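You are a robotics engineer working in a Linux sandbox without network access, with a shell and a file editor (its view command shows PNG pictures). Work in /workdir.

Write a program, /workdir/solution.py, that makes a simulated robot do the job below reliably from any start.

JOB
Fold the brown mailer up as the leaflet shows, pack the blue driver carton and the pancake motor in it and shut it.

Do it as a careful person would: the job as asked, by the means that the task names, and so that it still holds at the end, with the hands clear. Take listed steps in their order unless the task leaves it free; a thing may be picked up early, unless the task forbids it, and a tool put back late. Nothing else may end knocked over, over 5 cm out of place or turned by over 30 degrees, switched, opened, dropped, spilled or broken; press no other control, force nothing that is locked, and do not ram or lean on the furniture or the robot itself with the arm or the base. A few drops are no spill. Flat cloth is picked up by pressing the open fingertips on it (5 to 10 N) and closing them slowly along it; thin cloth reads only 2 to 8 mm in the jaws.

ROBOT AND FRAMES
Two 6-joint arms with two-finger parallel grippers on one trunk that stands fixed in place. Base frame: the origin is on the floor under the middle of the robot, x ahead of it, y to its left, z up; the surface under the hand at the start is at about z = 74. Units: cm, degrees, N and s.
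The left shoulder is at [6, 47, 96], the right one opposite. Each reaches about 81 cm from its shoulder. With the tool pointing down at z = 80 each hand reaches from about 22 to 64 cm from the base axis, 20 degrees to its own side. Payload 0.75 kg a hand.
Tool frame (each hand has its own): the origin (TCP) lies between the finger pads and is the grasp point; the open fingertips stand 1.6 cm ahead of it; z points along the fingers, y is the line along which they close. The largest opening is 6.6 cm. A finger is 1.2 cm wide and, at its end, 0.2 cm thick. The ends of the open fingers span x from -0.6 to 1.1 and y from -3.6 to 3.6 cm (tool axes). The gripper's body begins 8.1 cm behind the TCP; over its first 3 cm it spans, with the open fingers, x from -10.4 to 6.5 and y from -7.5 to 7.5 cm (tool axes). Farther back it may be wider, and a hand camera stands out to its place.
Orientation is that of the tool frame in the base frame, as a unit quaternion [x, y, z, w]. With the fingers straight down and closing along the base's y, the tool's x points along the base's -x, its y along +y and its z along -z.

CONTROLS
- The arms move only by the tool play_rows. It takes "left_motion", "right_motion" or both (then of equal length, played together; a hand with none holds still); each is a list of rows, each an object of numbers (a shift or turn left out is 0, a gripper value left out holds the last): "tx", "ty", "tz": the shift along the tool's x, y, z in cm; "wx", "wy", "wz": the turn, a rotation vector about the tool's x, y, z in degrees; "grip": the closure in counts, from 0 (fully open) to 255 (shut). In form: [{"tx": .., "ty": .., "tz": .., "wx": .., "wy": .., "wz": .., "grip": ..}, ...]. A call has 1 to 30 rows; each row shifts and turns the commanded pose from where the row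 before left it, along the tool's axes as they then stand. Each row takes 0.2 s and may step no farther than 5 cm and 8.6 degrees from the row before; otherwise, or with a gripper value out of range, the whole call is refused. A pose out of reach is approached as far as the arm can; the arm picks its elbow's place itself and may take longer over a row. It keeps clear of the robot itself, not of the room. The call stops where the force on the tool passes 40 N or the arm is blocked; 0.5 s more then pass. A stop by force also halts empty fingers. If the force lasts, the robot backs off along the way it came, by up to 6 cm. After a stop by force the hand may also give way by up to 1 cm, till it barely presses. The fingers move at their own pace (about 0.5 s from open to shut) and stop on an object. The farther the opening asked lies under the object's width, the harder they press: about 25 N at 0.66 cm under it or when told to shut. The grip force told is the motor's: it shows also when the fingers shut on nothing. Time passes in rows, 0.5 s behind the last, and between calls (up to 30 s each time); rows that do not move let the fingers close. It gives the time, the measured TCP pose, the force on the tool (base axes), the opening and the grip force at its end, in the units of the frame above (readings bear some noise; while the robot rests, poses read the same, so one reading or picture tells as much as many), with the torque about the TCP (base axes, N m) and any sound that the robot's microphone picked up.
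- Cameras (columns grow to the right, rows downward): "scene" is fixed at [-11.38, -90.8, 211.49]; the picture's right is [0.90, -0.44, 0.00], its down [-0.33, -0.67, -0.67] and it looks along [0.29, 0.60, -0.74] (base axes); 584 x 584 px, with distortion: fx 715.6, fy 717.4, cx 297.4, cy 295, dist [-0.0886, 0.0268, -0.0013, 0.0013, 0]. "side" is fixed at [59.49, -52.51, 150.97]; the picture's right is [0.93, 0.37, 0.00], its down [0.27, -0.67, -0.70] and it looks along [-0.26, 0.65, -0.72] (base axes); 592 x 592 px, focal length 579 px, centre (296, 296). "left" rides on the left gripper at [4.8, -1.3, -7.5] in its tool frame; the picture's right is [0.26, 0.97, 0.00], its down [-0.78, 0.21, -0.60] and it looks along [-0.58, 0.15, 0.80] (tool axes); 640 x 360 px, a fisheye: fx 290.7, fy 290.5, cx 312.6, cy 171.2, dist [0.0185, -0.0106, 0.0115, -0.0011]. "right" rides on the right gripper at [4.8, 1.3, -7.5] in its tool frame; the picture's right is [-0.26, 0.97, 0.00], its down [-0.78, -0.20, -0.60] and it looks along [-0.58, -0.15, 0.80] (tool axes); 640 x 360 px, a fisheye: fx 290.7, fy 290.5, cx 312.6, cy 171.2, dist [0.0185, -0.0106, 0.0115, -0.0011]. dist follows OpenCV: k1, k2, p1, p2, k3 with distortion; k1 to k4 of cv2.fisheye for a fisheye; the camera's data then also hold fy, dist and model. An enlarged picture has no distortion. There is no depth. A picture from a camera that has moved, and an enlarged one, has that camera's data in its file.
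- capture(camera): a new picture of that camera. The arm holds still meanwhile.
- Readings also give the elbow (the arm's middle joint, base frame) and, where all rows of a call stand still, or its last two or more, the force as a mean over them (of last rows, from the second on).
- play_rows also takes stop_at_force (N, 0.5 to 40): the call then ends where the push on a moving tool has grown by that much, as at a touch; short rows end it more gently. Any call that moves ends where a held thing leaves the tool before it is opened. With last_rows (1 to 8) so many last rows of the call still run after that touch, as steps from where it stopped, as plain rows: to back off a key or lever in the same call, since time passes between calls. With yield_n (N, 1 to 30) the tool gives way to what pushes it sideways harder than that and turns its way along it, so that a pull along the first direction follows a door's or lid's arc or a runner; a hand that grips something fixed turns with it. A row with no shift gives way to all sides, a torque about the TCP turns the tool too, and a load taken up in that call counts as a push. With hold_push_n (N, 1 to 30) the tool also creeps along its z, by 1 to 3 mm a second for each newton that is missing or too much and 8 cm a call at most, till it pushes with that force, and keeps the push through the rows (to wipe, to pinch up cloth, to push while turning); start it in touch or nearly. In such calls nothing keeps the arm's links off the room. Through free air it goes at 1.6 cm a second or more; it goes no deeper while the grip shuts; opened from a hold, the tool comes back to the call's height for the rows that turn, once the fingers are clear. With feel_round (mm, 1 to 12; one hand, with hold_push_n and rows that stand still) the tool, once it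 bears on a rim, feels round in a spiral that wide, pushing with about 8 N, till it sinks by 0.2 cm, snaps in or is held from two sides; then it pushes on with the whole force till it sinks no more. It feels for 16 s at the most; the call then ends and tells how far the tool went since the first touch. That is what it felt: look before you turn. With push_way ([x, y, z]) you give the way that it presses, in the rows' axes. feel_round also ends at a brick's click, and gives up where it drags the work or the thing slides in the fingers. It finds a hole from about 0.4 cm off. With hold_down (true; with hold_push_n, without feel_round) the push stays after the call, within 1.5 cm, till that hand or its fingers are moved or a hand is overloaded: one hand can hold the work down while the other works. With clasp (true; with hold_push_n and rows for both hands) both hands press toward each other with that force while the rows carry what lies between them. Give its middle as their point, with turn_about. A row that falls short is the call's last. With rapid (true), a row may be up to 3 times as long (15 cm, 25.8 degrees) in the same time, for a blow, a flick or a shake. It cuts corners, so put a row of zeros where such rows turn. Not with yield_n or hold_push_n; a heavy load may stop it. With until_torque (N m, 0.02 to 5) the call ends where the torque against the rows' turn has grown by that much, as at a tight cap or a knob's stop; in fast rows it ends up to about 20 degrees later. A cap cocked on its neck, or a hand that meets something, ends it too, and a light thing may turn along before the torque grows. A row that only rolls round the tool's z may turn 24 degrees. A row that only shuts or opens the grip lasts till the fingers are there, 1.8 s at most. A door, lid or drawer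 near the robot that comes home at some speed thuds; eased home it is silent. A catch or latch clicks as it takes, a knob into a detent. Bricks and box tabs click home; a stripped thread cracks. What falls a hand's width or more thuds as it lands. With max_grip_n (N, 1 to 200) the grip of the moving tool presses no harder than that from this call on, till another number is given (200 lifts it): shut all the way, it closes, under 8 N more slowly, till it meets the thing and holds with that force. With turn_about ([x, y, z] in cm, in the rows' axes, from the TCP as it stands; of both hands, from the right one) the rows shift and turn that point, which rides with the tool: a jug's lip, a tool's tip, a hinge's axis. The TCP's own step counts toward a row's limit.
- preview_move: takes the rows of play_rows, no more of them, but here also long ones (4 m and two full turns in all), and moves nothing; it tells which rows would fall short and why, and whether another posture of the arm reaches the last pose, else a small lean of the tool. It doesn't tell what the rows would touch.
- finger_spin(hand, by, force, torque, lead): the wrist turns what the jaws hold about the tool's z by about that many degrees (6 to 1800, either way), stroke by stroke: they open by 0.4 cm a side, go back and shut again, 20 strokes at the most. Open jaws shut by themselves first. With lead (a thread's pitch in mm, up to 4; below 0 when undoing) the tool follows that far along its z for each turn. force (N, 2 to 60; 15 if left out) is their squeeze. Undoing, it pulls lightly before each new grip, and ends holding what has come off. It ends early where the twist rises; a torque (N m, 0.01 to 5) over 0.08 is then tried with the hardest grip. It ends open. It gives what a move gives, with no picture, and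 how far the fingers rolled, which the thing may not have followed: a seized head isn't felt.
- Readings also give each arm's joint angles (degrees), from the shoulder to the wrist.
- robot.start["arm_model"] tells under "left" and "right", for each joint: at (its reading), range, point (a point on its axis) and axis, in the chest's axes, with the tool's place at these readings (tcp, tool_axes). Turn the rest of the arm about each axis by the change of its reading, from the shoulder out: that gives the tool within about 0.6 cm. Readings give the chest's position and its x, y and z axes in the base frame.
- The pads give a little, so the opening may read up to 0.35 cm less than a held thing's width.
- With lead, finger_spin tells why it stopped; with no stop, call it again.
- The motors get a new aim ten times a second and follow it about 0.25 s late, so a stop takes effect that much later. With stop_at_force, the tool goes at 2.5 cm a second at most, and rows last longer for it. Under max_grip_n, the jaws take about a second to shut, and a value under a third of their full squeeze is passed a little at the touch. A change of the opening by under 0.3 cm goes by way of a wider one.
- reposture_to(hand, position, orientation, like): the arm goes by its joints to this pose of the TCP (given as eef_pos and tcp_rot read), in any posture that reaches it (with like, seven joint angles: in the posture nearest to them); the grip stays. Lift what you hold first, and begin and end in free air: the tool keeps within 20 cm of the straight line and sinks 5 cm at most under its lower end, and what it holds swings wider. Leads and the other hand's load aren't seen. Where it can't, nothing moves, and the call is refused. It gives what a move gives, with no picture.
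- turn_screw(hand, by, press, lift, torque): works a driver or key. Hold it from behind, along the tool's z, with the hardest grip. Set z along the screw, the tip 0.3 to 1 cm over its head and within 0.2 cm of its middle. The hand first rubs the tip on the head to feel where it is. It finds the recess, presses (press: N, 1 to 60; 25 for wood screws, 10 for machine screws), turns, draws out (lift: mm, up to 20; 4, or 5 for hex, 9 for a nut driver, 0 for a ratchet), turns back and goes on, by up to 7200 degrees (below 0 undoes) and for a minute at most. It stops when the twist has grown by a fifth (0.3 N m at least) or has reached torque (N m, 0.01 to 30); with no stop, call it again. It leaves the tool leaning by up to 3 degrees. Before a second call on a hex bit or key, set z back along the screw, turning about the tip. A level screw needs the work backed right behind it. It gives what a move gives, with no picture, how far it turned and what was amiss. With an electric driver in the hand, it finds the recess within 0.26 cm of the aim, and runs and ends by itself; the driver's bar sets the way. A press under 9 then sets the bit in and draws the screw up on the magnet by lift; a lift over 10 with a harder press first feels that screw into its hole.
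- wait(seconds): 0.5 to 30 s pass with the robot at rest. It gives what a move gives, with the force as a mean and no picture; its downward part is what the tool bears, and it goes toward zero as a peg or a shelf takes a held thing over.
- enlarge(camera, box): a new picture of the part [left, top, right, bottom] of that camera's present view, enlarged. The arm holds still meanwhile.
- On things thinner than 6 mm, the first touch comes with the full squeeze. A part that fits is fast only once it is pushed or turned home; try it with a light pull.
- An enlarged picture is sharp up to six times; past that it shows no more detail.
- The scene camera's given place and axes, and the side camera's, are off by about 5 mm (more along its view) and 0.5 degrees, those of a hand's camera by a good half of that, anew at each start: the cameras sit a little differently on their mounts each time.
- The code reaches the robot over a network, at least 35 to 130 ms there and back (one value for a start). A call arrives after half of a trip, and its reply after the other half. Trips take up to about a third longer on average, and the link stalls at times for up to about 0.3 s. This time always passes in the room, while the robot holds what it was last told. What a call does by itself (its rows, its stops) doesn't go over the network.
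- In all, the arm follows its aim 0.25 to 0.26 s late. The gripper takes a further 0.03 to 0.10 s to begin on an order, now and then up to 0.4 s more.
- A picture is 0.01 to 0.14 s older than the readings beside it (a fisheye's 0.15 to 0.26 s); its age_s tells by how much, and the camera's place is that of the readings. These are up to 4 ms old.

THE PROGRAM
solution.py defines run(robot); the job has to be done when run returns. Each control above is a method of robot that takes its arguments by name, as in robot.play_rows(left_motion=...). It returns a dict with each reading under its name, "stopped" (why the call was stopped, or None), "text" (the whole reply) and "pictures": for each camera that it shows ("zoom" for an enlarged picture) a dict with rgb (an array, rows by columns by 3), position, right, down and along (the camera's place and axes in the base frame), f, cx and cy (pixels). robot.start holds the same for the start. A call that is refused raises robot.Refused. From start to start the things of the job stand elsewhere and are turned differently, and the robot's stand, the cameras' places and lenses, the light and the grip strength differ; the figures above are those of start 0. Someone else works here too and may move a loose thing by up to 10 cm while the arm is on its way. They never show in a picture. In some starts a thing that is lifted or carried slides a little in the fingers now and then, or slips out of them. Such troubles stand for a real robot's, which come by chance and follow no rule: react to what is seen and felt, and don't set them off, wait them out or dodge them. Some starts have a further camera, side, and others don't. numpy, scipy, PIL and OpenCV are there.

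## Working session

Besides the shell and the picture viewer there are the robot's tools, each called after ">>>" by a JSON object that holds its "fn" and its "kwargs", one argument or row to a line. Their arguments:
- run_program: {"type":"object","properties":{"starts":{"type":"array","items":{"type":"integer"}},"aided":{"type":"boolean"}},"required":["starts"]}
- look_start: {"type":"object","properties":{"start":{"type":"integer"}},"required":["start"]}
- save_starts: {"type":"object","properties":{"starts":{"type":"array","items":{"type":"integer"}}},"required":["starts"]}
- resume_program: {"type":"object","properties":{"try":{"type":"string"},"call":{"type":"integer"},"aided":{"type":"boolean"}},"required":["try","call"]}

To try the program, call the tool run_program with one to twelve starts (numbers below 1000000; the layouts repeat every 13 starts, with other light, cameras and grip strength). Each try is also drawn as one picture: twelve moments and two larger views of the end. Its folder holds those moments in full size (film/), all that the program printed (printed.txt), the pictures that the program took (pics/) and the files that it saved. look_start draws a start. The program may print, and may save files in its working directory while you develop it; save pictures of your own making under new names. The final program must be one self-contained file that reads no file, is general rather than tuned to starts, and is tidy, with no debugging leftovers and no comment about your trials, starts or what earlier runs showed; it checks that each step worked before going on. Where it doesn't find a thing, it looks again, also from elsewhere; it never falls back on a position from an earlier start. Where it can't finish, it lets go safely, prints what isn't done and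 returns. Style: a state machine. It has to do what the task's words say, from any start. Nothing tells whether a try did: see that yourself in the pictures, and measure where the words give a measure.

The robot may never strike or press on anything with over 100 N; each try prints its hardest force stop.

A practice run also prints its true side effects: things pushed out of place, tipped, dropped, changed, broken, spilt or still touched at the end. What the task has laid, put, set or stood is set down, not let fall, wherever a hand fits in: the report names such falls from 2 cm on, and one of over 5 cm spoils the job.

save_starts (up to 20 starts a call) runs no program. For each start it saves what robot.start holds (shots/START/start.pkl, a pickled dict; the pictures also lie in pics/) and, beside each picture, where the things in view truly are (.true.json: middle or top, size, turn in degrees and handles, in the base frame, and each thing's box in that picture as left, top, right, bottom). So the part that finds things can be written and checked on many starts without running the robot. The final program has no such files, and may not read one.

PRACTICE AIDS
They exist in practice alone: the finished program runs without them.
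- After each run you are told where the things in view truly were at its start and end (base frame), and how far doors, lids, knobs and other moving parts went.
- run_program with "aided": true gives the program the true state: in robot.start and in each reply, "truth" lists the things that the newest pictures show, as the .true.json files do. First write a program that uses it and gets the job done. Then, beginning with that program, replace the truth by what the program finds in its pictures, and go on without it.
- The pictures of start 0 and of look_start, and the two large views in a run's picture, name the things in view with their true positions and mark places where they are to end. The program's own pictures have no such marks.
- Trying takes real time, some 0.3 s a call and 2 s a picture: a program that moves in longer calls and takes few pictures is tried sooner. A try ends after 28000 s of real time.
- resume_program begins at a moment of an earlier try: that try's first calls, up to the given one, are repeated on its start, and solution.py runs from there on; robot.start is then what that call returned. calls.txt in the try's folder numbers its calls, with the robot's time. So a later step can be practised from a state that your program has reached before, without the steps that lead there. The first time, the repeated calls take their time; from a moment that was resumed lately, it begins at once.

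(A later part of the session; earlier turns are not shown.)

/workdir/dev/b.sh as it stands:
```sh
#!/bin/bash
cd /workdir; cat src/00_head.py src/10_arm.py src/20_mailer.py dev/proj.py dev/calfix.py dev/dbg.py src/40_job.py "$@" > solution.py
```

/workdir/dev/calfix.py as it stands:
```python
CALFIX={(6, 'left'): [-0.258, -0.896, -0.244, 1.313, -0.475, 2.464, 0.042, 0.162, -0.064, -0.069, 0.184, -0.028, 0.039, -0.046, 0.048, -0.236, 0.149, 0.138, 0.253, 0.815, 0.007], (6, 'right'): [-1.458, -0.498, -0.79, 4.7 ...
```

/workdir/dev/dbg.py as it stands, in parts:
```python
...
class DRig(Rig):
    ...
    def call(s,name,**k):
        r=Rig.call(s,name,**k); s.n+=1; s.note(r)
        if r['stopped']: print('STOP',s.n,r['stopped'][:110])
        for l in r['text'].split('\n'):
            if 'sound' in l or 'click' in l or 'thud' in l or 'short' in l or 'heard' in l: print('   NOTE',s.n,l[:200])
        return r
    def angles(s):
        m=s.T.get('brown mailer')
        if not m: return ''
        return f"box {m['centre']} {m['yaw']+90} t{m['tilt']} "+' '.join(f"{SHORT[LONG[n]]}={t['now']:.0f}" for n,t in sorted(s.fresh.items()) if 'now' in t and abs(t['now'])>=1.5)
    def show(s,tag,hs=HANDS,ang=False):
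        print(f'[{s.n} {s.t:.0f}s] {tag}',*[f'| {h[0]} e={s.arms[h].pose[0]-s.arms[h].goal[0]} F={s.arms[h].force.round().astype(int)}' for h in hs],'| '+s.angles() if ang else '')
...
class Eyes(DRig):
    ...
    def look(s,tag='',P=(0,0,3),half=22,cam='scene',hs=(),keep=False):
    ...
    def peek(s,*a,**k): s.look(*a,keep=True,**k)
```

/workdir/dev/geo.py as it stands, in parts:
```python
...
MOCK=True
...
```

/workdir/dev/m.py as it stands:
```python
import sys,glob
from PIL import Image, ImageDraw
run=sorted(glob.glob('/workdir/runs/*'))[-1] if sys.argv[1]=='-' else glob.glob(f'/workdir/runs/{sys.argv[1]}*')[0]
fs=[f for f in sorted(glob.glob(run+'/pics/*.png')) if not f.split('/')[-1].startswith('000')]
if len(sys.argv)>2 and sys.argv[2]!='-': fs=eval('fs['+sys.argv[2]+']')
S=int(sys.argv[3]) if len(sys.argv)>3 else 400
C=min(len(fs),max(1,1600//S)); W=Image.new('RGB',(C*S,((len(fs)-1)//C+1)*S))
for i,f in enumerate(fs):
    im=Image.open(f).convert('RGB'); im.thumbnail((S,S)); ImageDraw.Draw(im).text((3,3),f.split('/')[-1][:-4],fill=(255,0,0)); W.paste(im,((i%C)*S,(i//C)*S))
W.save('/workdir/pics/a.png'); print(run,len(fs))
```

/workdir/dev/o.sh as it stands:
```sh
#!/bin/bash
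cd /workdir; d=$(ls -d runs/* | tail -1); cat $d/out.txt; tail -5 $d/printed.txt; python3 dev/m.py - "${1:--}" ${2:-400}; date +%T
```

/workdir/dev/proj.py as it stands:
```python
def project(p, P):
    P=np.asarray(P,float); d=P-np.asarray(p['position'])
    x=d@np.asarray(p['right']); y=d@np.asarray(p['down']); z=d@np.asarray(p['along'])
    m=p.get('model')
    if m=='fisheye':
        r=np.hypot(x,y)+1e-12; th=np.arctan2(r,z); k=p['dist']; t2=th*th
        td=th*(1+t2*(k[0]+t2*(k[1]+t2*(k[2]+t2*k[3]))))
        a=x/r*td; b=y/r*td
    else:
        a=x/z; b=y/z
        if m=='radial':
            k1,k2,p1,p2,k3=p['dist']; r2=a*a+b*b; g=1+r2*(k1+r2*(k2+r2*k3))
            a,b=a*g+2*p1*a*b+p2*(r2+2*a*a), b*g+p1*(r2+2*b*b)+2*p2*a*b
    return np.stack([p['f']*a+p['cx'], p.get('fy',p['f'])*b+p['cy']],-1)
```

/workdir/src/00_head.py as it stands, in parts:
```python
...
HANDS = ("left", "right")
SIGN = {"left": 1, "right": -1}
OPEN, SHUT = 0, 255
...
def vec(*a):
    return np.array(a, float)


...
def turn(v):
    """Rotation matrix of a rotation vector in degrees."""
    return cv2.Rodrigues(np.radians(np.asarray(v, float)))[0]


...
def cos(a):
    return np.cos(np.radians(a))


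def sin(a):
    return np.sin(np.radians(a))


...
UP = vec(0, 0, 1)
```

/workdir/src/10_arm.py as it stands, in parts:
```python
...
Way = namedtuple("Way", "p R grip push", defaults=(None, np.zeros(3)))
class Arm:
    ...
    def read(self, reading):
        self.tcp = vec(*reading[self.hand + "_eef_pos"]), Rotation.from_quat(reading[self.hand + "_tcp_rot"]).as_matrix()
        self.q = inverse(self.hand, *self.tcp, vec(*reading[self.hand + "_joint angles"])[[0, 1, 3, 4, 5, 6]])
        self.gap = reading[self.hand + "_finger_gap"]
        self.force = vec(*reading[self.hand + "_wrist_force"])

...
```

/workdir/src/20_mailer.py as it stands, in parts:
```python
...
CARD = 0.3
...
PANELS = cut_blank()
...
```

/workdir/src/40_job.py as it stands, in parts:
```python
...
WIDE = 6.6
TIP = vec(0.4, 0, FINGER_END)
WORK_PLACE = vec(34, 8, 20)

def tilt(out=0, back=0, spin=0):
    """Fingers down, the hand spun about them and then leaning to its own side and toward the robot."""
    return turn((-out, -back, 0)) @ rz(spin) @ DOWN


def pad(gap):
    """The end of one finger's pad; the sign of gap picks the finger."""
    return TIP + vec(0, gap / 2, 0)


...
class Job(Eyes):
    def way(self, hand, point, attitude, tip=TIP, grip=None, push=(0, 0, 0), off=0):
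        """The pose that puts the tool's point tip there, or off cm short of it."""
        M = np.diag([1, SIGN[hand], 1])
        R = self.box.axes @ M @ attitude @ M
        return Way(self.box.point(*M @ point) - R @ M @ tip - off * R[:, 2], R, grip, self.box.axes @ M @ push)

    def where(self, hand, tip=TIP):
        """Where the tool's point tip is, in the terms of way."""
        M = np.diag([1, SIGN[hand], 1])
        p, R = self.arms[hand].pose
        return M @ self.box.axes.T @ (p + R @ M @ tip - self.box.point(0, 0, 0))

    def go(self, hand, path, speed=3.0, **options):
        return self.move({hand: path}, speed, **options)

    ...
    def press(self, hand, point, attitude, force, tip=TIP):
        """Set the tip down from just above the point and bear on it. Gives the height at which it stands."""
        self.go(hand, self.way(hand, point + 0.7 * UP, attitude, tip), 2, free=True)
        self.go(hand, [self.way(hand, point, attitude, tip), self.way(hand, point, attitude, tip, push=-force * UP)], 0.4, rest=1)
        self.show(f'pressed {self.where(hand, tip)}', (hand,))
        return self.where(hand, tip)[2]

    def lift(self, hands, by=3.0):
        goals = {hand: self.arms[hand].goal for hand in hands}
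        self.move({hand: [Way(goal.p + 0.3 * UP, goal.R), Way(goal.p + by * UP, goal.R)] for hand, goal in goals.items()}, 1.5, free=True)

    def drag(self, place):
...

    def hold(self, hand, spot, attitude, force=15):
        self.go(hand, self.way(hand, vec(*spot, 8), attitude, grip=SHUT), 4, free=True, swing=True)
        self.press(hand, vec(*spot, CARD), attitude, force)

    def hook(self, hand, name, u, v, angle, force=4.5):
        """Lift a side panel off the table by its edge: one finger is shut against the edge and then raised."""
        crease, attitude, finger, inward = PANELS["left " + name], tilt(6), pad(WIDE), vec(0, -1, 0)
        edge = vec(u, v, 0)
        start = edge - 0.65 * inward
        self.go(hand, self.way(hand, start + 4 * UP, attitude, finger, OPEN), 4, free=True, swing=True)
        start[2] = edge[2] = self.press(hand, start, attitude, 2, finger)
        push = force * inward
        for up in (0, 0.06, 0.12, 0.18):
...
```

```bash
cd /workdir && python3 - <<'E'
s=open('src/40_job.py').read()
i=s.index('    def hook(')
s=s[:i]+'''    def hook(self, hand, name, edge, force, angles, dwell=3):
        """Lift a panel off the table by its edge: one finger is shut against the edge and then raised."""
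        crease = PANELS[name]
        inward = np.cross(crease.axis, UP)
        attitude, side = (tilt(0, 6, -90), -1) if name == "front" else (tilt(6), 1)
        finger, edge = pad(side * WIDE), vec(*edge, 0)
        start = edge - 0.65 * inward
        self.go(hand, self.way(hand, start + 4 * UP, attitude, finger, OPEN), 4, free=True, swing=True)
        start[2] = edge[2] = self.press(hand, start, attitude, 2, finger)
        push = force * inward
        for up in (0, 0.06, 0.12, 0.18):
            self.go(hand, self.way(hand, start + up * UP, attitude, finger, SHUT, 0.4 * push), rest=4, max_grip_n=force)
            gap = self.arms[hand].gap
            at = self.where(hand, pad(side * gap))
            self.show(f'hooked {gap} {at}', HANDS)
            if MOCK or (at - edge) @ inward > -0.25:
                break
        self.go(hand, self.way(hand, start - 0.1 * UP, attitude, finger, push=0.9 * push - 4 * UP), rest=1)
        gap = self.arms[hand].gap
        self.show(f'seated {gap} {self.where(hand, pad(side * gap))}', HANDS)
        for a in angles:
            Q = turn(crease.axis * a)
            self.go(hand, self.way(hand, crease.pivot + Q @ (edge - crease.pivot) + start - edge, turn(crease.axis * a * 0.3) @ attitude, finger,
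                                   push=Q @ (np.interp(a, (20, 45), (1.1, 0.6)) * push + min(2.5, a / 4) * UP)), 0.12, rest=5 * dwell)
            gap = self.arms[hand].gap
            self.peek(f'raised {a} {gap} {self.where(hand, pad(side * gap))}', edge * (1, SIGN[hand], 1), 9, hs=HANDS)
            if gap < 2:
                break
        goal = self.arms[hand].goal
        self.go(hand, [Way(goal.p, goal.R, OPEN), self.way(hand, start - 1.0 * inward + 4 * UP, attitude, finger)], 1, free=True, max_grip_n=200)
        self.look('hooked', edge * (1, SIGN[hand], 1), 9)
'''
open('src/40_job.py','w').write(s)
E
cat > dev/r.py <<'E'

def run(robot):
    j=Job(robot); j.look('start')
    j.moving={'front','right front ear'}
    j.hold("left", (0.5, -3.5), tilt(40, -14), 15)
    j.go('left',j.way('left',(0.5,-3.5,CARD),tilt(40,-14),push=(-3,0,-15)))
    j.hook('right','front',(-12.19,6.5),5.5,(6,11,16,21,26,32,40))
E
dev/b.sh dev/r.py; python3 dev/mock.py
```

```text
[3 8s] pressed [ 0.5 -3.5  0.3] | l e=[0. 0. 0.] F=[0 0 0] 
[7 16s] pressed [-12.84   6.5    0.  ] | r e=[-0. -0.  0.] F=[0 0 0] 
[8 18s] hooked 0.0 [-9.56  6.5   0.34] | l e=[0. 0. 0.] F=[0 0 0] | r e=[-0. -0.  0.] F=[0 0 0] 
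[9 19s] seated 0.0 [-9.56  6.5   0.24] | l e=[0. 0. 0.] F=[0 0 0] | r e=[-0. -0.  0.] F=[0 0 0] 
time 26 calls 11
```

>>> {"fn": "resume_program", "kwargs": {
  "try": "020_start7",
  "call": 6,
  "aided": true
}}

```text
start 7: the program ran to its end; ended at 49 s after 19 calls; force stops 0; side effects: spares box is still touched; picture: runs/037_start7/film.png
truly, at the start (base frame, cm): brown mailer middle [30.1, 9.2, 74.1], turned -80.0 degrees; blue driver carton middle [46.9, 43.0, 74.9], turned -20.0 degrees; brown mailer inside top [30.5, 9.3, 74.3], turned -80.0 degrees; pancake motor middle [35.3, -25.2, 74.9], turned -84.0 degrees; brown mailer left lid wing middle [45.8, 23.3, 74.1], turned to 0.0 degrees (shut 90.0, open 0.0); brown mailer right outer wall middle [32.4, -3.6, 74.1], turned to -0.0 degrees (shut 90.0, open 0.0); brown mailer right front ear middle [23.5, -4.3, 74.1], turned to -0.0 degrees (shut 90.0, open 0.0); brown mailer right wall top middle [33.0, -7.0, 74.1], turned to 0.0 degrees (shut 90.0, open 0.0); brown mailer left back ear middle [36.7, 22.7, 74.1], turned to 0.0 degrees (shut 90.0, open 0.0); brown mailer right inner wall middle [33.7, -10.4, 74.1], turned to 0.0 degrees (shut 90.0, open 0.0); brown mailer front wall middle [21.2, 7.6, 74.1], turned to 0.0 degrees (shut 90.0, open 0.0); brown mailer right back ear middle [41.0, -1.1, 74.1], turned to 0.0 degrees (shut 90.0, open 0.0); brown mailer left inner wall middle [26.5, 28.8, 74.1], turned to 0.0 degrees (shut 90.0, open 0.0); brown mailer left wall top middle [27.2, 25.4, 74.1], turned to 0.0 degrees (shut 90.0, open 0.0); brown mailer back wall middle [39.0, 10.8, 74.1], turned to -0.0 degrees (shut 90.0, open 0.0); brown mailer left outer wall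 middle [27.8, 22.0, 74.1], turned to -0.0 degrees (shut 90.0, open 0.0)
truly, at the end (base frame, cm): brown mailer middle [34.0, 8.6, 74.1], turned -71.0 degrees; blue driver carton middle [46.9, 43.0, 74.9], turned -20.0 degrees; brown mailer inside top [34.4, 8.7, 74.3], turned -71.0 degrees; pancake motor middle [35.3, -25.2, 74.9], turned -84.0 degrees; brown mailer back wall middle [42.6, 11.5, 74.2], turned to 0.0 degrees (shut 90.0, open 0.0); brown mailer right front ear middle [29.5, -5.7, 74.2], turned to 0.0 degrees (shut 90.0, open 0.0); brown mailer front wall middle [25.5, 5.7, 74.1], turned to 0.0 degrees (shut 90.0, open 0.0); brown mailer right outer wall middle [38.2, -3.7, 74.2], turned to 0.4 degrees (shut 90.0, open 0.0); brown mailer right back ear middle [46.4, 0.0, 74.2], turned to 0.0 degrees (shut 90.0, open 0.0); brown mailer right wall top middle [39.3, -7.0, 74.2], turned to 0.3 degrees (shut 90.0, open 0.0); brown mailer left outer wall middle [29.8, 20.9, 74.1], turned to 0.0 degrees (shut 90.0, open 0.0); brown mailer left back ear middle [38.5, 22.9, 74.2], turned to 0.0 degrees (shut 90.0, open 0.0); brown mailer lid middle [51.0, 14.4, 74.2], turned to -0.0 degrees (shut 90.0, open 0.0); brown mailer right inner wall middle [40.4, -10.2, 74.2], turned to -0.0 degrees (shut 90.0, open 0.0); brown mailer left front ear middle [21.7, 17.2, 74.2], turned to 0.0 degrees (shut 90.0, open 0.0); brown mailer right lid wing middle [54.6, 4.0, 74.2], turned to 0.1 degrees (shut 90.0, open 0.0)
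truly, parts that move: brown mailer left lid wing turns from 90 (shut) to 0 (open) degrees: 0 at the start, 0 to 0 on the way, 0 at the end; brown mailer right outer wall turns from 90 (shut) to 0 (open) degrees: -0 at the start, -0 to 0.4 on the way, 0.4 at the end; brown mailer right front ear turns from 90 (shut) to 0 (open) degrees: -0 at the start, -0 to -0 on the way, 0 at the end; brown mailer right wall top turns from 90 (shut) to 0 (open) degrees: 0 at the start, 0 to 0.3 on the way, 0.3 at the end; brown mailer left back ear turns from 90 (shut) to 0 (open) degrees: 0 at the start, 0 to 0 on the way, 0 at the end; brown mailer right inner wall turns from 90 (shut) to 0 (open) degrees: 0 at the start, 0 to 0 on the way, -0 at the end; brown mailer front wall turns from 90 (shut) to 0 (open) degrees: 0 at the start, 0 to 9.1 on the way, 0 at the end; brown mailer right back ear turns from 90 (shut) to 0 (open) degrees: 0 at the start, 0 to 0 on the way, 0 at the end
```

```bash
cd /workdir && dev/o.sh
```

```text
[1 15s] start | box [33.7, 8.5, 74.2] 19.0 t0 
[4 21s] pressed [ 0.68 -3.64  0.51] | l e=[ 0.21 -0.07  0.21] F=[-2  3 19] 
[8 28s] pressed [-13.1    6.74   0.01] | r e=[-0.18 -0.26 -0.01] F=[ 0 -5 12] 
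[9 30s] hooked 5.32 [-12.6    6.68   0.04] | l e=[ 0.22 -0.09  0.2 ] F=[-2  4 20] | r e=[-0.32 -0.25 -0.05] F=[ -6 -10   8] 
[10 32s] hooked 3.6 [-12.02   6.61   0.08] | l e=[ 0.23 -0.09  0.2 ] F=[-2  5 20] | r e=[-0.59 -0.29 -0.17] F=[-5 -5  0] 
[11 33s] seated 3.48 [-11.96   6.56   0.03] | l e=[ 0.25 -0.07  0.2 ] F=[ 2  3 18] | r e=[-0.62 -0.24 -0.06] F=[-12 -16  16] 
[13 38s] raised 6 3.49 [-11.79   6.47   0.52] | l e=[ 0.33 -0.03  0.2 ] F=[ 1  4 20] | r e=[-0.52 -0.11 -0.28] F=[-10 -12  -1] | box [34.0, 8.6, 74.1] 19.0 t0 F=4
[15 42s] raised 11 3.48 [-11.75   6.44   1.01] | l e=[ 0.36 -0.02  0.2 ] F=[ 0  4 20] | r e=[-0.56 -0.11 -0.29] F=[-12 -15   0] | box [34.0, 8.6, 74.1] 19.0 t0 F=9
[17 47s] raised 16 0.02 [-7.49  7.44  2.15] | l e=[ 0.36 -0.03  0.2 ] F=[ 0  4 20] | r e=[ 2.01 -0.31  0.34] F=[-3 -6  1] | box [34.0, 8.6, 74.1] 19.0 t0 
[19 49s] hooked | box [34.0, 8.6, 74.1] 19.0 t0 
/workdir/runs/037_start7 6
20:26:05
```

```bash
cd /workdir && sed -i 's/turn(crease.axis \* a \* 0.3) @ attitude/Q @ attitude/; s/0.12, rest=5 \* dwell)/0.25, rest=dwell)/; s/self.way(hand, crease.pivot + Q @ (edge - crease.pivot) + start - edge,/self.way(hand, crease.pivot + Q @ (start - crease.pivot),/; s/np.interp(a, (20, 45), (1.1, 0.6)) \* push + min(2.5, a \/ 4) \* UP/1.2 * push + min(4, a \/ 3) * UP/' src/40_job.py && sed -i 's/(6,11,16,21,26,32,40)/(8,14,20,26,33,40),0/' dev/r.py && dev/b.sh dev/r.py
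```

```text
(no output)
```

>>> {"fn": "resume_program", "kwargs": {
  "try": "020_start7",
  "call": 6,
  "aided": true
}}

```text
start 7: the program ran to its end; ended at 43 s after 23 calls; force stops 0; side effects: spares box is still touched; picture: runs/038_start7/film.png
truly, at the start (base frame, cm): brown mailer middle [30.1, 9.2, 74.1], turned -80.0 degrees; blue driver carton middle [46.9, 43.0, 74.9], turned -20.0 degrees; brown mailer inside top [30.5, 9.3, 74.3], turned -80.0 degrees; pancake motor middle [35.3, -25.2, 74.9], turned -84.0 degrees; brown mailer left lid wing middle [45.8, 23.3, 74.1], turned to 0.0 degrees (shut 90.0, open 0.0); brown mailer right outer wall middle [32.4, -3.6, 74.1], turned to -0.0 degrees (shut 90.0, open 0.0); brown mailer right front ear middle [23.5, -4.3, 74.1], turned to -0.0 degrees (shut 90.0, open 0.0); brown mailer right wall top middle [33.0, -7.0, 74.1], turned to 0.0 degrees (shut 90.0, open 0.0); brown mailer left back ear middle [36.7, 22.7, 74.1], turned to 0.0 degrees (shut 90.0, open 0.0); brown mailer right inner wall middle [33.7, -10.4, 74.1], turned to 0.0 degrees (shut 90.0, open 0.0); brown mailer front wall middle [21.2, 7.6, 74.1], turned to 0.0 degrees (shut 90.0, open 0.0); brown mailer right back ear middle [41.0, -1.1, 74.1], turned to 0.0 degrees (shut 90.0, open 0.0); brown mailer left inner wall middle [26.5, 28.8, 74.1], turned to 0.0 degrees (shut 90.0, open 0.0); brown mailer left wall top middle [27.2, 25.4, 74.1], turned to 0.0 degrees (shut 90.0, open 0.0); brown mailer back wall middle [39.0, 10.8, 74.1], turned to -0.0 degrees (shut 90.0, open 0.0); brown mailer left outer wall middle [27.8, 22.0, 74.1], turned to -0.0 degrees (shut 90.0, open 0.0)
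truly, at the end (base frame, cm): brown mailer middle [34.2, 8.7, 74.1], turned -72.0 degrees; blue driver carton middle [46.9, 43.0, 74.9], turned -20.0 degrees; brown mailer inside top [34.6, 8.8, 74.3], turned -72.0 degrees; pancake motor middle [35.3, -25.2, 74.9], turned -84.0 degrees; brown mailer back wall middle [42.8, 11.5, 74.2], turned to 0.0 degrees (shut 90.0, open 0.0); brown mailer right front ear middle [29.6, -5.6, 74.5], turned to 0.0 degrees (shut 90.0, open 0.0); brown mailer front wall middle [25.6, 5.8, 74.5], turned to 6.3 degrees (shut 90.0, open 0.0); brown mailer right outer wall middle [38.3, -3.7, 74.2], turned to 0.8 degrees (shut 90.0, open 0.0); brown mailer right back ear middle [46.5, 0.0, 74.2], turned to 0.0 degrees (shut 90.0, open 0.0); brown mailer right wall top middle [39.4, -7.0, 74.2], turned to 0.2 degrees (shut 90.0, open 0.0); brown mailer left outer wall middle [30.1, 21.0, 74.1], turned to 0.0 degrees (shut 90.0, open 0.0); brown mailer left back ear middle [38.8, 23.0, 74.2], turned to 0.0 degrees (shut 90.0, open 0.0); brown mailer lid middle [51.2, 14.4, 74.2], turned to 0.0 degrees (shut 90.0, open 0.0); brown mailer right inner wall middle [40.5, -10.2, 74.3], turned to -0.0 degrees (shut 90.0, open 0.0); brown mailer left front ear middle [21.9, 17.3, 74.5], turned to 0.0 degrees (shut 90.0, open 0.0); brown mailer right lid wing middle [54.8, 3.9, 74.2], turned to 0.2 degrees (shut 90.0, open 0.0)
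truly, parts that move: brown mailer left lid wing turns from 90 (shut) to 0 (open) degrees: 0 at the start, 0 to 0 on the way, 0 at the end; brown mailer right outer wall turns from 90 (shut) to 0 (open) degrees: -0 at the start, -0 to 0.8 on the way, 0.8 at the end; brown mailer right front ear turns from 90 (shut) to 0 (open) degrees: -0 at the start, -0 to -0 on the way, 0 at the end; brown mailer right wall top turns from 90 (shut) to 0 (open) degrees: 0 at the start, 0 to 0.3 on the way, 0.2 at the end; brown mailer left back ear turns from 90 (shut) to 0 (open) degrees: 0 at the start, 0 to 0 on the way, 0 at the end; brown mailer right inner wall turns from 90 (shut) to 0 (open) degrees: 0 at the start, 0 to 0 on the way, -0 at the end; brown mailer front wall turns from 90 (shut) to 0 (open) degrees: 0 at the start, 0 to 23.4 on the way, 6.3 at the end; brown mailer right back ear turns from 90 (shut) to 0 (open) degrees: 0 at the start, 0 to 0 on the way, 0 at the end
```

```bash
cd /workdir && dev/o.sh
```

```text
[1 15s] start | box [33.7, 8.5, 74.2] 19.0 t0 
[4 21s] pressed [ 0.69 -3.58  0.51] | l e=[ 0.2  -0.01  0.21] F=[-2  4 21] 
[8 28s] pressed [-13.01   6.69   0.  ] | r e=[-0.11 -0.19 -0.01] F=[ 2  0 14] 
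[9 30s] hooked 5.35 [-12.6    6.6    0.04] | l e=[ 0.2  -0.02  0.2 ] F=[ 0  3 20] | r e=[-0.35 -0.15 -0.03] F=[-4 -5  9] 
[10 32s] hooked 3.88 [-12.02   6.7    0.04] | l e=[ 0.2  -0.02  0.2 ] F=[ 1  3 19] | r e=[-0.43 -0.34 -0.18] F=[-3 -2  3] 
[11 33s] seated 3.81 [-12.02   6.69   0.01] | l e=[ 0.21 -0.02  0.2 ] F=[ 2  2 18] | r e=[-0.48 -0.32 -0.05] F=[-11 -16  16] 
[13 34s] raised 8 3.83 [-11.8    6.58   0.69] | l e=[0.27 0.02 0.2 ] F=[ 1  3 19] | r e=[-0.37 -0.18 -0.24] F=[-13 -17   2] | box [34.0, 8.6, 74.1] 19.0 t0 F=6
[15 36s] raised 14 3.8 [-11.61   6.5    1.39] | l e=[0.32 0.06 0.19] F=[ 1  4 19] | r e=[-0.36 -0.09 -0.1 ] F=[-13 -18   2] | box [34.1, 8.6, 74.1] 19.0 t0 F=13
[17 37s] raised 20 3.78 [-11.46   6.48   1.93] | l e=[0.38 0.09 0.18] F=[ 0  4 20] | r e=[-0.4  -0.08 -0.12] F=[-15 -18   2] | box [34.1, 8.6, 74.1] 19.0 t0 F=18
[19 38s] raised 26 3.78 [-11.21   6.44   2.5 ] | l e=[0.4  0.1  0.18] F=[ 1  4 18] | r e=[-0.4  -0.04 -0.07] F=[-16 -19   3] | box [34.1, 8.6, 74.1] 19.0 t0 F=23
[21 41s] raised 33 1.79 [-7.67  7.76  2.82] | l e=[0.42 0.11 0.19] F=[ 0  4 20] | r e=[ 2.22 -0.63  0.16] F=[ -9 -12   2] | box [34.2, 8.7, 74.1] 18.0 t0 F=6
[23 43s] hooked | box [34.2, 8.7, 74.1] 18.0 t0 F=6
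/workdir/runs/038_start7 8
20:31:32
```

```bash
cd /workdir && python3 - <<'E'
s=open('src/40_job.py').read()
s=s.replace("WORK_PLACE = vec(34, 8, 20)","WORK_PLACE = vec(34.3, 8, 24)")
i=s.index('    def hold(')
s=s[:i]+'''    def hold(self, hand, spot, attitude, force=15, brace=0):
        """Pin the card to the table with shut fingertips, braced by brace newtons along u."""
        self.go(hand, self.way(hand, vec(*spot, 9), attitude, grip=SHUT), 4, free=True, swing=True)
        self.press(hand, vec(*spot, CARD), attitude, force)
        if brace:
            self.go(hand, self.way(hand, (*spot, CARD), attitude, push=(brace, 0, -force)))

    def hook_front(self, hand, v):
        """Shut one finger against the flat front wall's edge and raise it till the crease keeps a bend."""
        crease, attitude, finger = PANELS["front"], tilt(0, 9, -90), pad(-WIDE)
        start, push = vec(-12.7, v, 0), vec(5.5, 0, 0)
        self.go(hand, self.way(hand, start + 3 * UP, attitude, finger, OPEN), 4, free=True, swing=True)
        start[2] = self.press(hand, start, attitude, 2, finger)
        for up in (0.03, 0.07, 0.12, 0.18):
            self.go(hand, self.way(hand, start + up * UP, attitude, finger, SHUT, 0.5 * push), rest=4, max_grip_n=push[0])
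            at = self.where(hand, pad(-self.arms[hand].gap))
            self.show(f'hooked {self.arms[hand].gap} {at}', HANDS)
            if MOCK or at[0] > -12.4:
                break
        self.go(hand, self.way(hand, start - 0.1 * UP, attitude, finger, push=push - 4 * UP), rest=1)
        gap, path = self.arms[hand].gap, []
        for a in np.linspace(0, 25, 6)[1:]:
            Q = turn(crease.axis * a)
            path.append(self.way(hand, crease.pivot + Q @ (start - crease.pivot), Q @ attitude, finger, push=Q @ (1.2 * push + min(4, a / 3) * UP)))
        self.go(hand, path, 0.3, rest=8)
        self.peek(f'raised {gap} {self.arms[hand].gap} {self.where(hand, pad(-self.arms[hand].gap))}', (-10, -v, 1), 9, hs=HANDS)
        goal = self.arms[hand].goal
        self.go(hand, [Way(goal.p, goal.R, OPEN), self.way(hand, start + (-0.5, 0, 3), attitude, finger)], 1, free=True, max_grip_n=200)
        return start[2]

    def front_wall(self):
        hand, finger, v = "right", pad(-WIDE), 7.3

        def arc(angle, r, along=0, inward=0):
            attitude = tilt(np.interp(angle, (70, 150), (6, 28)), np.interp(angle, (0, 40, 100, 150), (17, 22, 10, 2)), -90)
            normal, radial = vec(sin(angle), 0, cos(angle)), vec(-cos(angle), 0, sin(angle))
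            return self.way(hand, vec(-5.9, v, 0) + r * radial, attitude, finger, push=along * normal - inward * radial)

        self.hold("left", (1, -3.5), tilt(40, -14), brace=-3)
        for attempt in range(4):
            if self.box.angles["front"] > 4:
                break
            self.hook_front(hand, v)
            self.look('hooked', (-10, -v, 1), 9)
        P = (-7, -7, 2)
        edge = vec(-12.8, v, 0)
        low = self.press(hand, edge, tilt(6, 17, -90), 2, finger)
        low = np.degrees((low + 0.12) / 6)
        self.go(hand, [arc(low, 6.9), arc(low, 6, 0, 1), arc(low, 5.9, 0, 4), arc(10, 5.8, 3, 4), arc(22, 5.7, 4, 3.5), arc(40, 5.4, 4, 1.5)], 0.5)
        self.peek('40', P, 10, hs=HANDS)
        self.go(hand, [arc(a, 5.2, 4) for a in np.linspace(55, 137, 8)], 1)
        self.peek('137', P, 10, hs=HANDS)
        self.call("wait", seconds=5)
        self.peek(f'dwelt {self.where(hand, finger)}', P, 10, hs=HANDS)
        self.go(hand, [arc(a, 5.2) for a in (125, 110, 95, 80, 68)] + [arc(72, 11)], 1.5, free=True)
        self.box.angles["front"] = 83
        self.lift(["left"], 8)
        self.look('front done')
'''
open('src/40_job.py','w').write(s)
E
cat > dev/r.py <<'E'

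def run(robot):
    j=Job(robot); j.look('start')
    j.moving={'front','right front ear'}
    for i in range(2):
        if np.abs(j.box.place-WORK_PLACE).max()>.8 or MOCK: j.drag(WORK_PLACE+(WORK_PLACE-j.box.place)*.12)
    j.front_wall()
E
dev/b.sh dev/r.py; python3 dev/mock.py | grep -v '^\['
```

```text
20 front_wall:545/hook_front:527 [ 59  54  59   9  80 -58] hands 1.2
21 front_wall:545/hook_front:530 [ 66  37  89  -8  48 -43] hands 1.2
27 front_wall:545/hook_front:527 [ 59  54  59   9  80 -58] hands 1.2
28 front_wall:545/hook_front:530 [ 66  37  89  -8  48 -43] hands 1.2
34 front_wall:545/hook_front:527 [ 59  54  59   9  80 -58] hands 1.2
35 front_wall:545/hook_front:530 [ 66  37  89  -8  48 -43] hands 1.2
41 front_wall:545/hook_front:527 [ 59  54  59   9  80 -58] hands 1.2
42 front_wall:545/hook_front:530 [ 66  37  89  -8  48 -43] hands 1.2
time 102 calls 49
```

>>> {"fn": "resume_program", "kwargs": {
  "try": "020_start7",
  "call": 6,
  "aided": true
}}

```text
start 7: the program ran to its end; ended at 114 s after 64 calls; force stops 1, the hardest at 40 N; side effects: none; picture: runs/039_start7/film.png
truly, at the start (base frame, cm): brown mailer middle [30.1, 9.2, 74.1], turned -80.0 degrees; blue driver carton middle [46.9, 43.0, 74.9], turned -20.0 degrees; brown mailer inside top [30.5, 9.3, 74.3], turned -80.0 degrees; pancake motor middle [35.3, -25.2, 74.9], turned -84.0 degrees; brown mailer left lid wing middle [45.8, 23.3, 74.1], turned to 0.0 degrees (shut 90.0, open 0.0); brown mailer right outer wall middle [32.4, -3.6, 74.1], turned to -0.0 degrees (shut 90.0, open 0.0); brown mailer right front ear middle [23.5, -4.3, 74.1], turned to -0.0 degrees (shut 90.0, open 0.0); brown mailer right wall top middle [33.0, -7.0, 74.1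], turned to 0.0 degrees (shut 90.0, open 0.0); brown mailer left back ear middle [36.7, 22.7, 74.1], turned to 0.0 degrees (shut 90.0, open 0.0); brown mailer right inner wall middle [33.7, -10.4, 74.1], turned to 0.0 degrees (shut 90.0, open 0.0); brown mailer front wall middle [21.2, 7.6, 74.1], turned to 0.0 degrees (shut 90.0, open 0.0); brown mailer right back ear middle [41.0, -1.1, 74.1], turned to 0.0 degrees (shut 90.0, open 0.0); brown mailer left inner wall middle [26.5, 28.8, 74.1], turned to 0.0 degrees (shut 90.0, open 0.0); brown mailer left wall top middle [27.2, 25.4, 74.1], turned to 0.0 degrees (shut 90.0, open 0.0); brown mailer back wall middle [39.0, 10.8, 74.1], turned to -0.0 degrees (shut 90.0, open 0.0); brown mailer left outer wall middle [27.8, 22.0, 74.1], turned to -0.0 degrees (shut 90.0, open 0.0)
truly, at the end (base frame, cm): brown mailer middle [39.4, 12.0, 74.2], turned -51.0 degrees; blue driver carton middle [46.9, 43.0, 74.9], turned -20.0 degrees; brown mailer inside top [39.7, 12.2, 74.3], turned -51.0 degrees; pancake motor middle [35.3, -25.2, 74.9], turned -84.0 degrees; brown mailer front wall middle [32.4, 6.3, 74.2], turned to 0.0 degrees (shut 90.0, open 0.0); brown mailer right front ear middle [40.1, -3.1, 74.2], turned to 0.1 degrees (shut 90.0, open 0.0); brown mailer right outer wall middle [47.6, 1.9, 74.2], turned to 0.0 degrees (shut 90.0, open 0.0); brown mailer back wall middle [46.5, 17.7, 74.2], turned to -0.0 degrees (shut 90.0, open 0.0); brown mailer right wall top middle [49.8, -0.8, 74.2], turned to 0.2 degrees (shut 90.0, open 0.0); brown mailer left front ear middle [24.9, 15.7, 74.2], turned to 0.1 degrees (shut 90.0, open 0.0); brown mailer right back ear middle [54.0, 8.2, 74.2], turned to 0.1 degrees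 (shut 90.0, open 0.0); brown mailer left outer wall middle [31.2, 22.1, 74.2], turned to -0.0 degrees (shut 90.0, open 0.0); brown mailer right inner wall middle [52.0, -3.5, 74.2], turned to -0.0 degrees (shut 90.0, open 0.0); brown mailer left wall top middle [29.0, 24.8, 74.2], turned to 0.4 degrees (shut 90.0, open 0.0); brown mailer left back ear middle [38.7, 27.0, 74.2], turned to 0.0 degrees (shut 90.0, open 0.0); brown mailer lid middle [53.3, 23.3, 74.2], turned to 0.0 degrees (shut 90.0, open 0.0)
truly, parts that move: brown mailer left lid wing turns from 90 (shut) to 0 (open) degrees: 0 at the start, 0 to 0 on the way, 0 at the end; brown mailer right outer wall turns from 90 (shut) to 0 (open) degrees: -0 at the start, -0 to 0.2 on the way, 0 at the end; brown mailer right front ear turns from 90 (shut) to 0 (open) degrees: -0 at the start, -0 to 0.2 on the way, 0.1 at the end; brown mailer right wall top turns from 90 (shut) to 0 (open) degrees: 0 at the start, 0 to 0.3 on the way, 0.2 at the end; brown mailer left back ear turns from 90 (shut) to 0 (open) degrees: 0 at the start, 0 to 0 on the way, 0 at the end; brown mailer right inner wall turns from 90 (shut) to 0 (open) degrees: 0 at the start, 0 to 0 on the way, -0 at the end; brown mailer front wall turns from 90 (shut) to 0 (open) degrees: 0 at the start, -0.1 to 2 on the way, 0 at the end; brown mailer right back ear turns from 90 (shut) to 0 (open) degrees: 0 at the start, 0 to 0.2 on the way, 0.1 at the end
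```

```bash
cd /workdir && dev/o.sh
```

```text
[1 15s] start | box [33.7, 8.5, 74.2] 19.0 t0 
[7 24s] dragged | box [34.7, 8.4, 74.2] 23.0 t0 
[13 32s] dragged | box [34.9, 8.4, 74.2] 24.0 t0 
[16 38s] pressed [ 1.14 -3.58  0.48] | l e=[ 0.16 -0.01  0.18] F=[-4  5 22] 
[20 46s] pressed [-12.93   7.27   0.04] | r e=[-0.23 -0.05  0.03] F=[-3 -5 11] 
[21 48s] hooked 4.77 [-12.12   7.34   0.16] | l e=[ 0.17 -0.03  0.18] F=[-1  6 21] | r e=[-0.28 -0.15 -0.06] F=[-5 -3  0] 
STOP 23 stopped in row 7 (left hand): the force on the tool passed its limit at 40 N (the readings are from after the 
[24 51s] raised 4.28 3.73 [-11.69   7.23   0.63] | l e=[0. 0. 0.] F=[0 0 2] | r e=[0. 0. 0.] F=[ 4 10 -4] | box [35.2, 8.3, 74.1] 24.0 t0 
[26 52s] hooked | box [35.5, 8.5, 74.1] 24.0 t0 
[29 56s] pressed [-12.71   7.36   0.05] | r e=[ 0.   -0.04  0.05] F=[-2 -2 10] 
[30 58s] hooked 4.71 [-11.53   7.67   0.16] | l e=[0.27 0.17 0.05] F=[0 1 1] | r e=[ 0.36 -0.23 -0.06] F=[ 1  3 -3] 
[33 63s] raised 3.41 0.02 [-7.2   8.47  2.51] | l e=[0.25 0.15 0.05] F=[0 0 1] | r e=[ 1.98 -0.41  0.51] F=[ -7 -12   2] | box [37.0, 9.2, 74.1] 29.0 t0 
[35 65s] hooked | box [36.9, 9.2, 74.1] 29.0 t0 
[38 70s] pressed [-12.65   7.35   0.05] | r e=[ 0.05 -0.01  0.06] F=[-1 -2  9] 
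[39 71s] hooked 4.55 [-11.55   7.69   0.17] | l e=[0.38 0.28 0.07] F=[0 1 1] | r e=[ 0.3  -0.27 -0.06] F=[ 1  4 -3] 
[42 76s] raised 3.34 0.0 [-7.48  8.3   2.46] | l e=[0.14 0.06 0.08] F=[-1  0  0] | r e=[ 1.68 -0.24  0.47] F=[ -8 -11   2] | box [38.4, 10.5, 74.2] 33.0 t0 
[44 79s] hooked | box [38.4, 10.5, 74.2] 33.0 t0 
[47 83s] pressed [-12.72   7.35   0.  ] | r e=[-0.   -0.04  0.  ] F=[ 3  4 10] 
[48 85s] hooked 4.46 [-11.55   7.73   0.11] | l e=[0.24 0.15 0.04] F=[0 1 1] | r e=[ 0.3  -0.29 -0.09] F=[-3 -5  1] 
[51 90s] raised 2.41 0.0 [-7.81  8.43  2.46] | l e=[0.23 0.15 0.06] F=[1 1 0] | r e=[ 1.5  -0.39  0.51] F=[ -9 -12   1] | box [39.4, 12.0, 74.1] 39.0 t0 
[53 93s] hooked | box [39.4, 11.9, 74.2] 39.0 t0 
[55 96s] pressed [-12.86   7.23   0.08] | r e=[-0.1   0.01  0.09] F=[ 0 -1 11] 
[57 99s] 40 | l e=[0.22 0.15 0.06] F=[0 1 1] | r e=[0.9  0.14 0.84] F=[ 1  2 -5] | box [39.4, 12.0, 74.2] 39.0 t0 
   NOTE 58 right hand out of reach, approached as far as the arm can: row 16 (row 16: joint 2 at its end (1 is at the shoulder); short by 0.3 cm and 1.0 degrees)
[59 103s] 137 | l e=[0.21 0.14 0.06] F=[0 0 1] | r e=[ 0.13 -0.45 -0.65] F=[10 10 -1] | box [39.4, 12.0, 74.2] 39.0 t0 
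[61 108s] dwelt [-4.7   8.14  2.79] | l e=[0.2  0.14 0.06] F=[1 0 0] | r e=[ 0.13 -0.45 -0.63] F=[ 6  8 -1] | box [39.4, 12.0, 74.2] 39.0 t0 
[64 114s] front done | box [39.4, 12.0, 74.2] 39.0 t0 
/workdir/runs/039_start7 16
20:41:03
```

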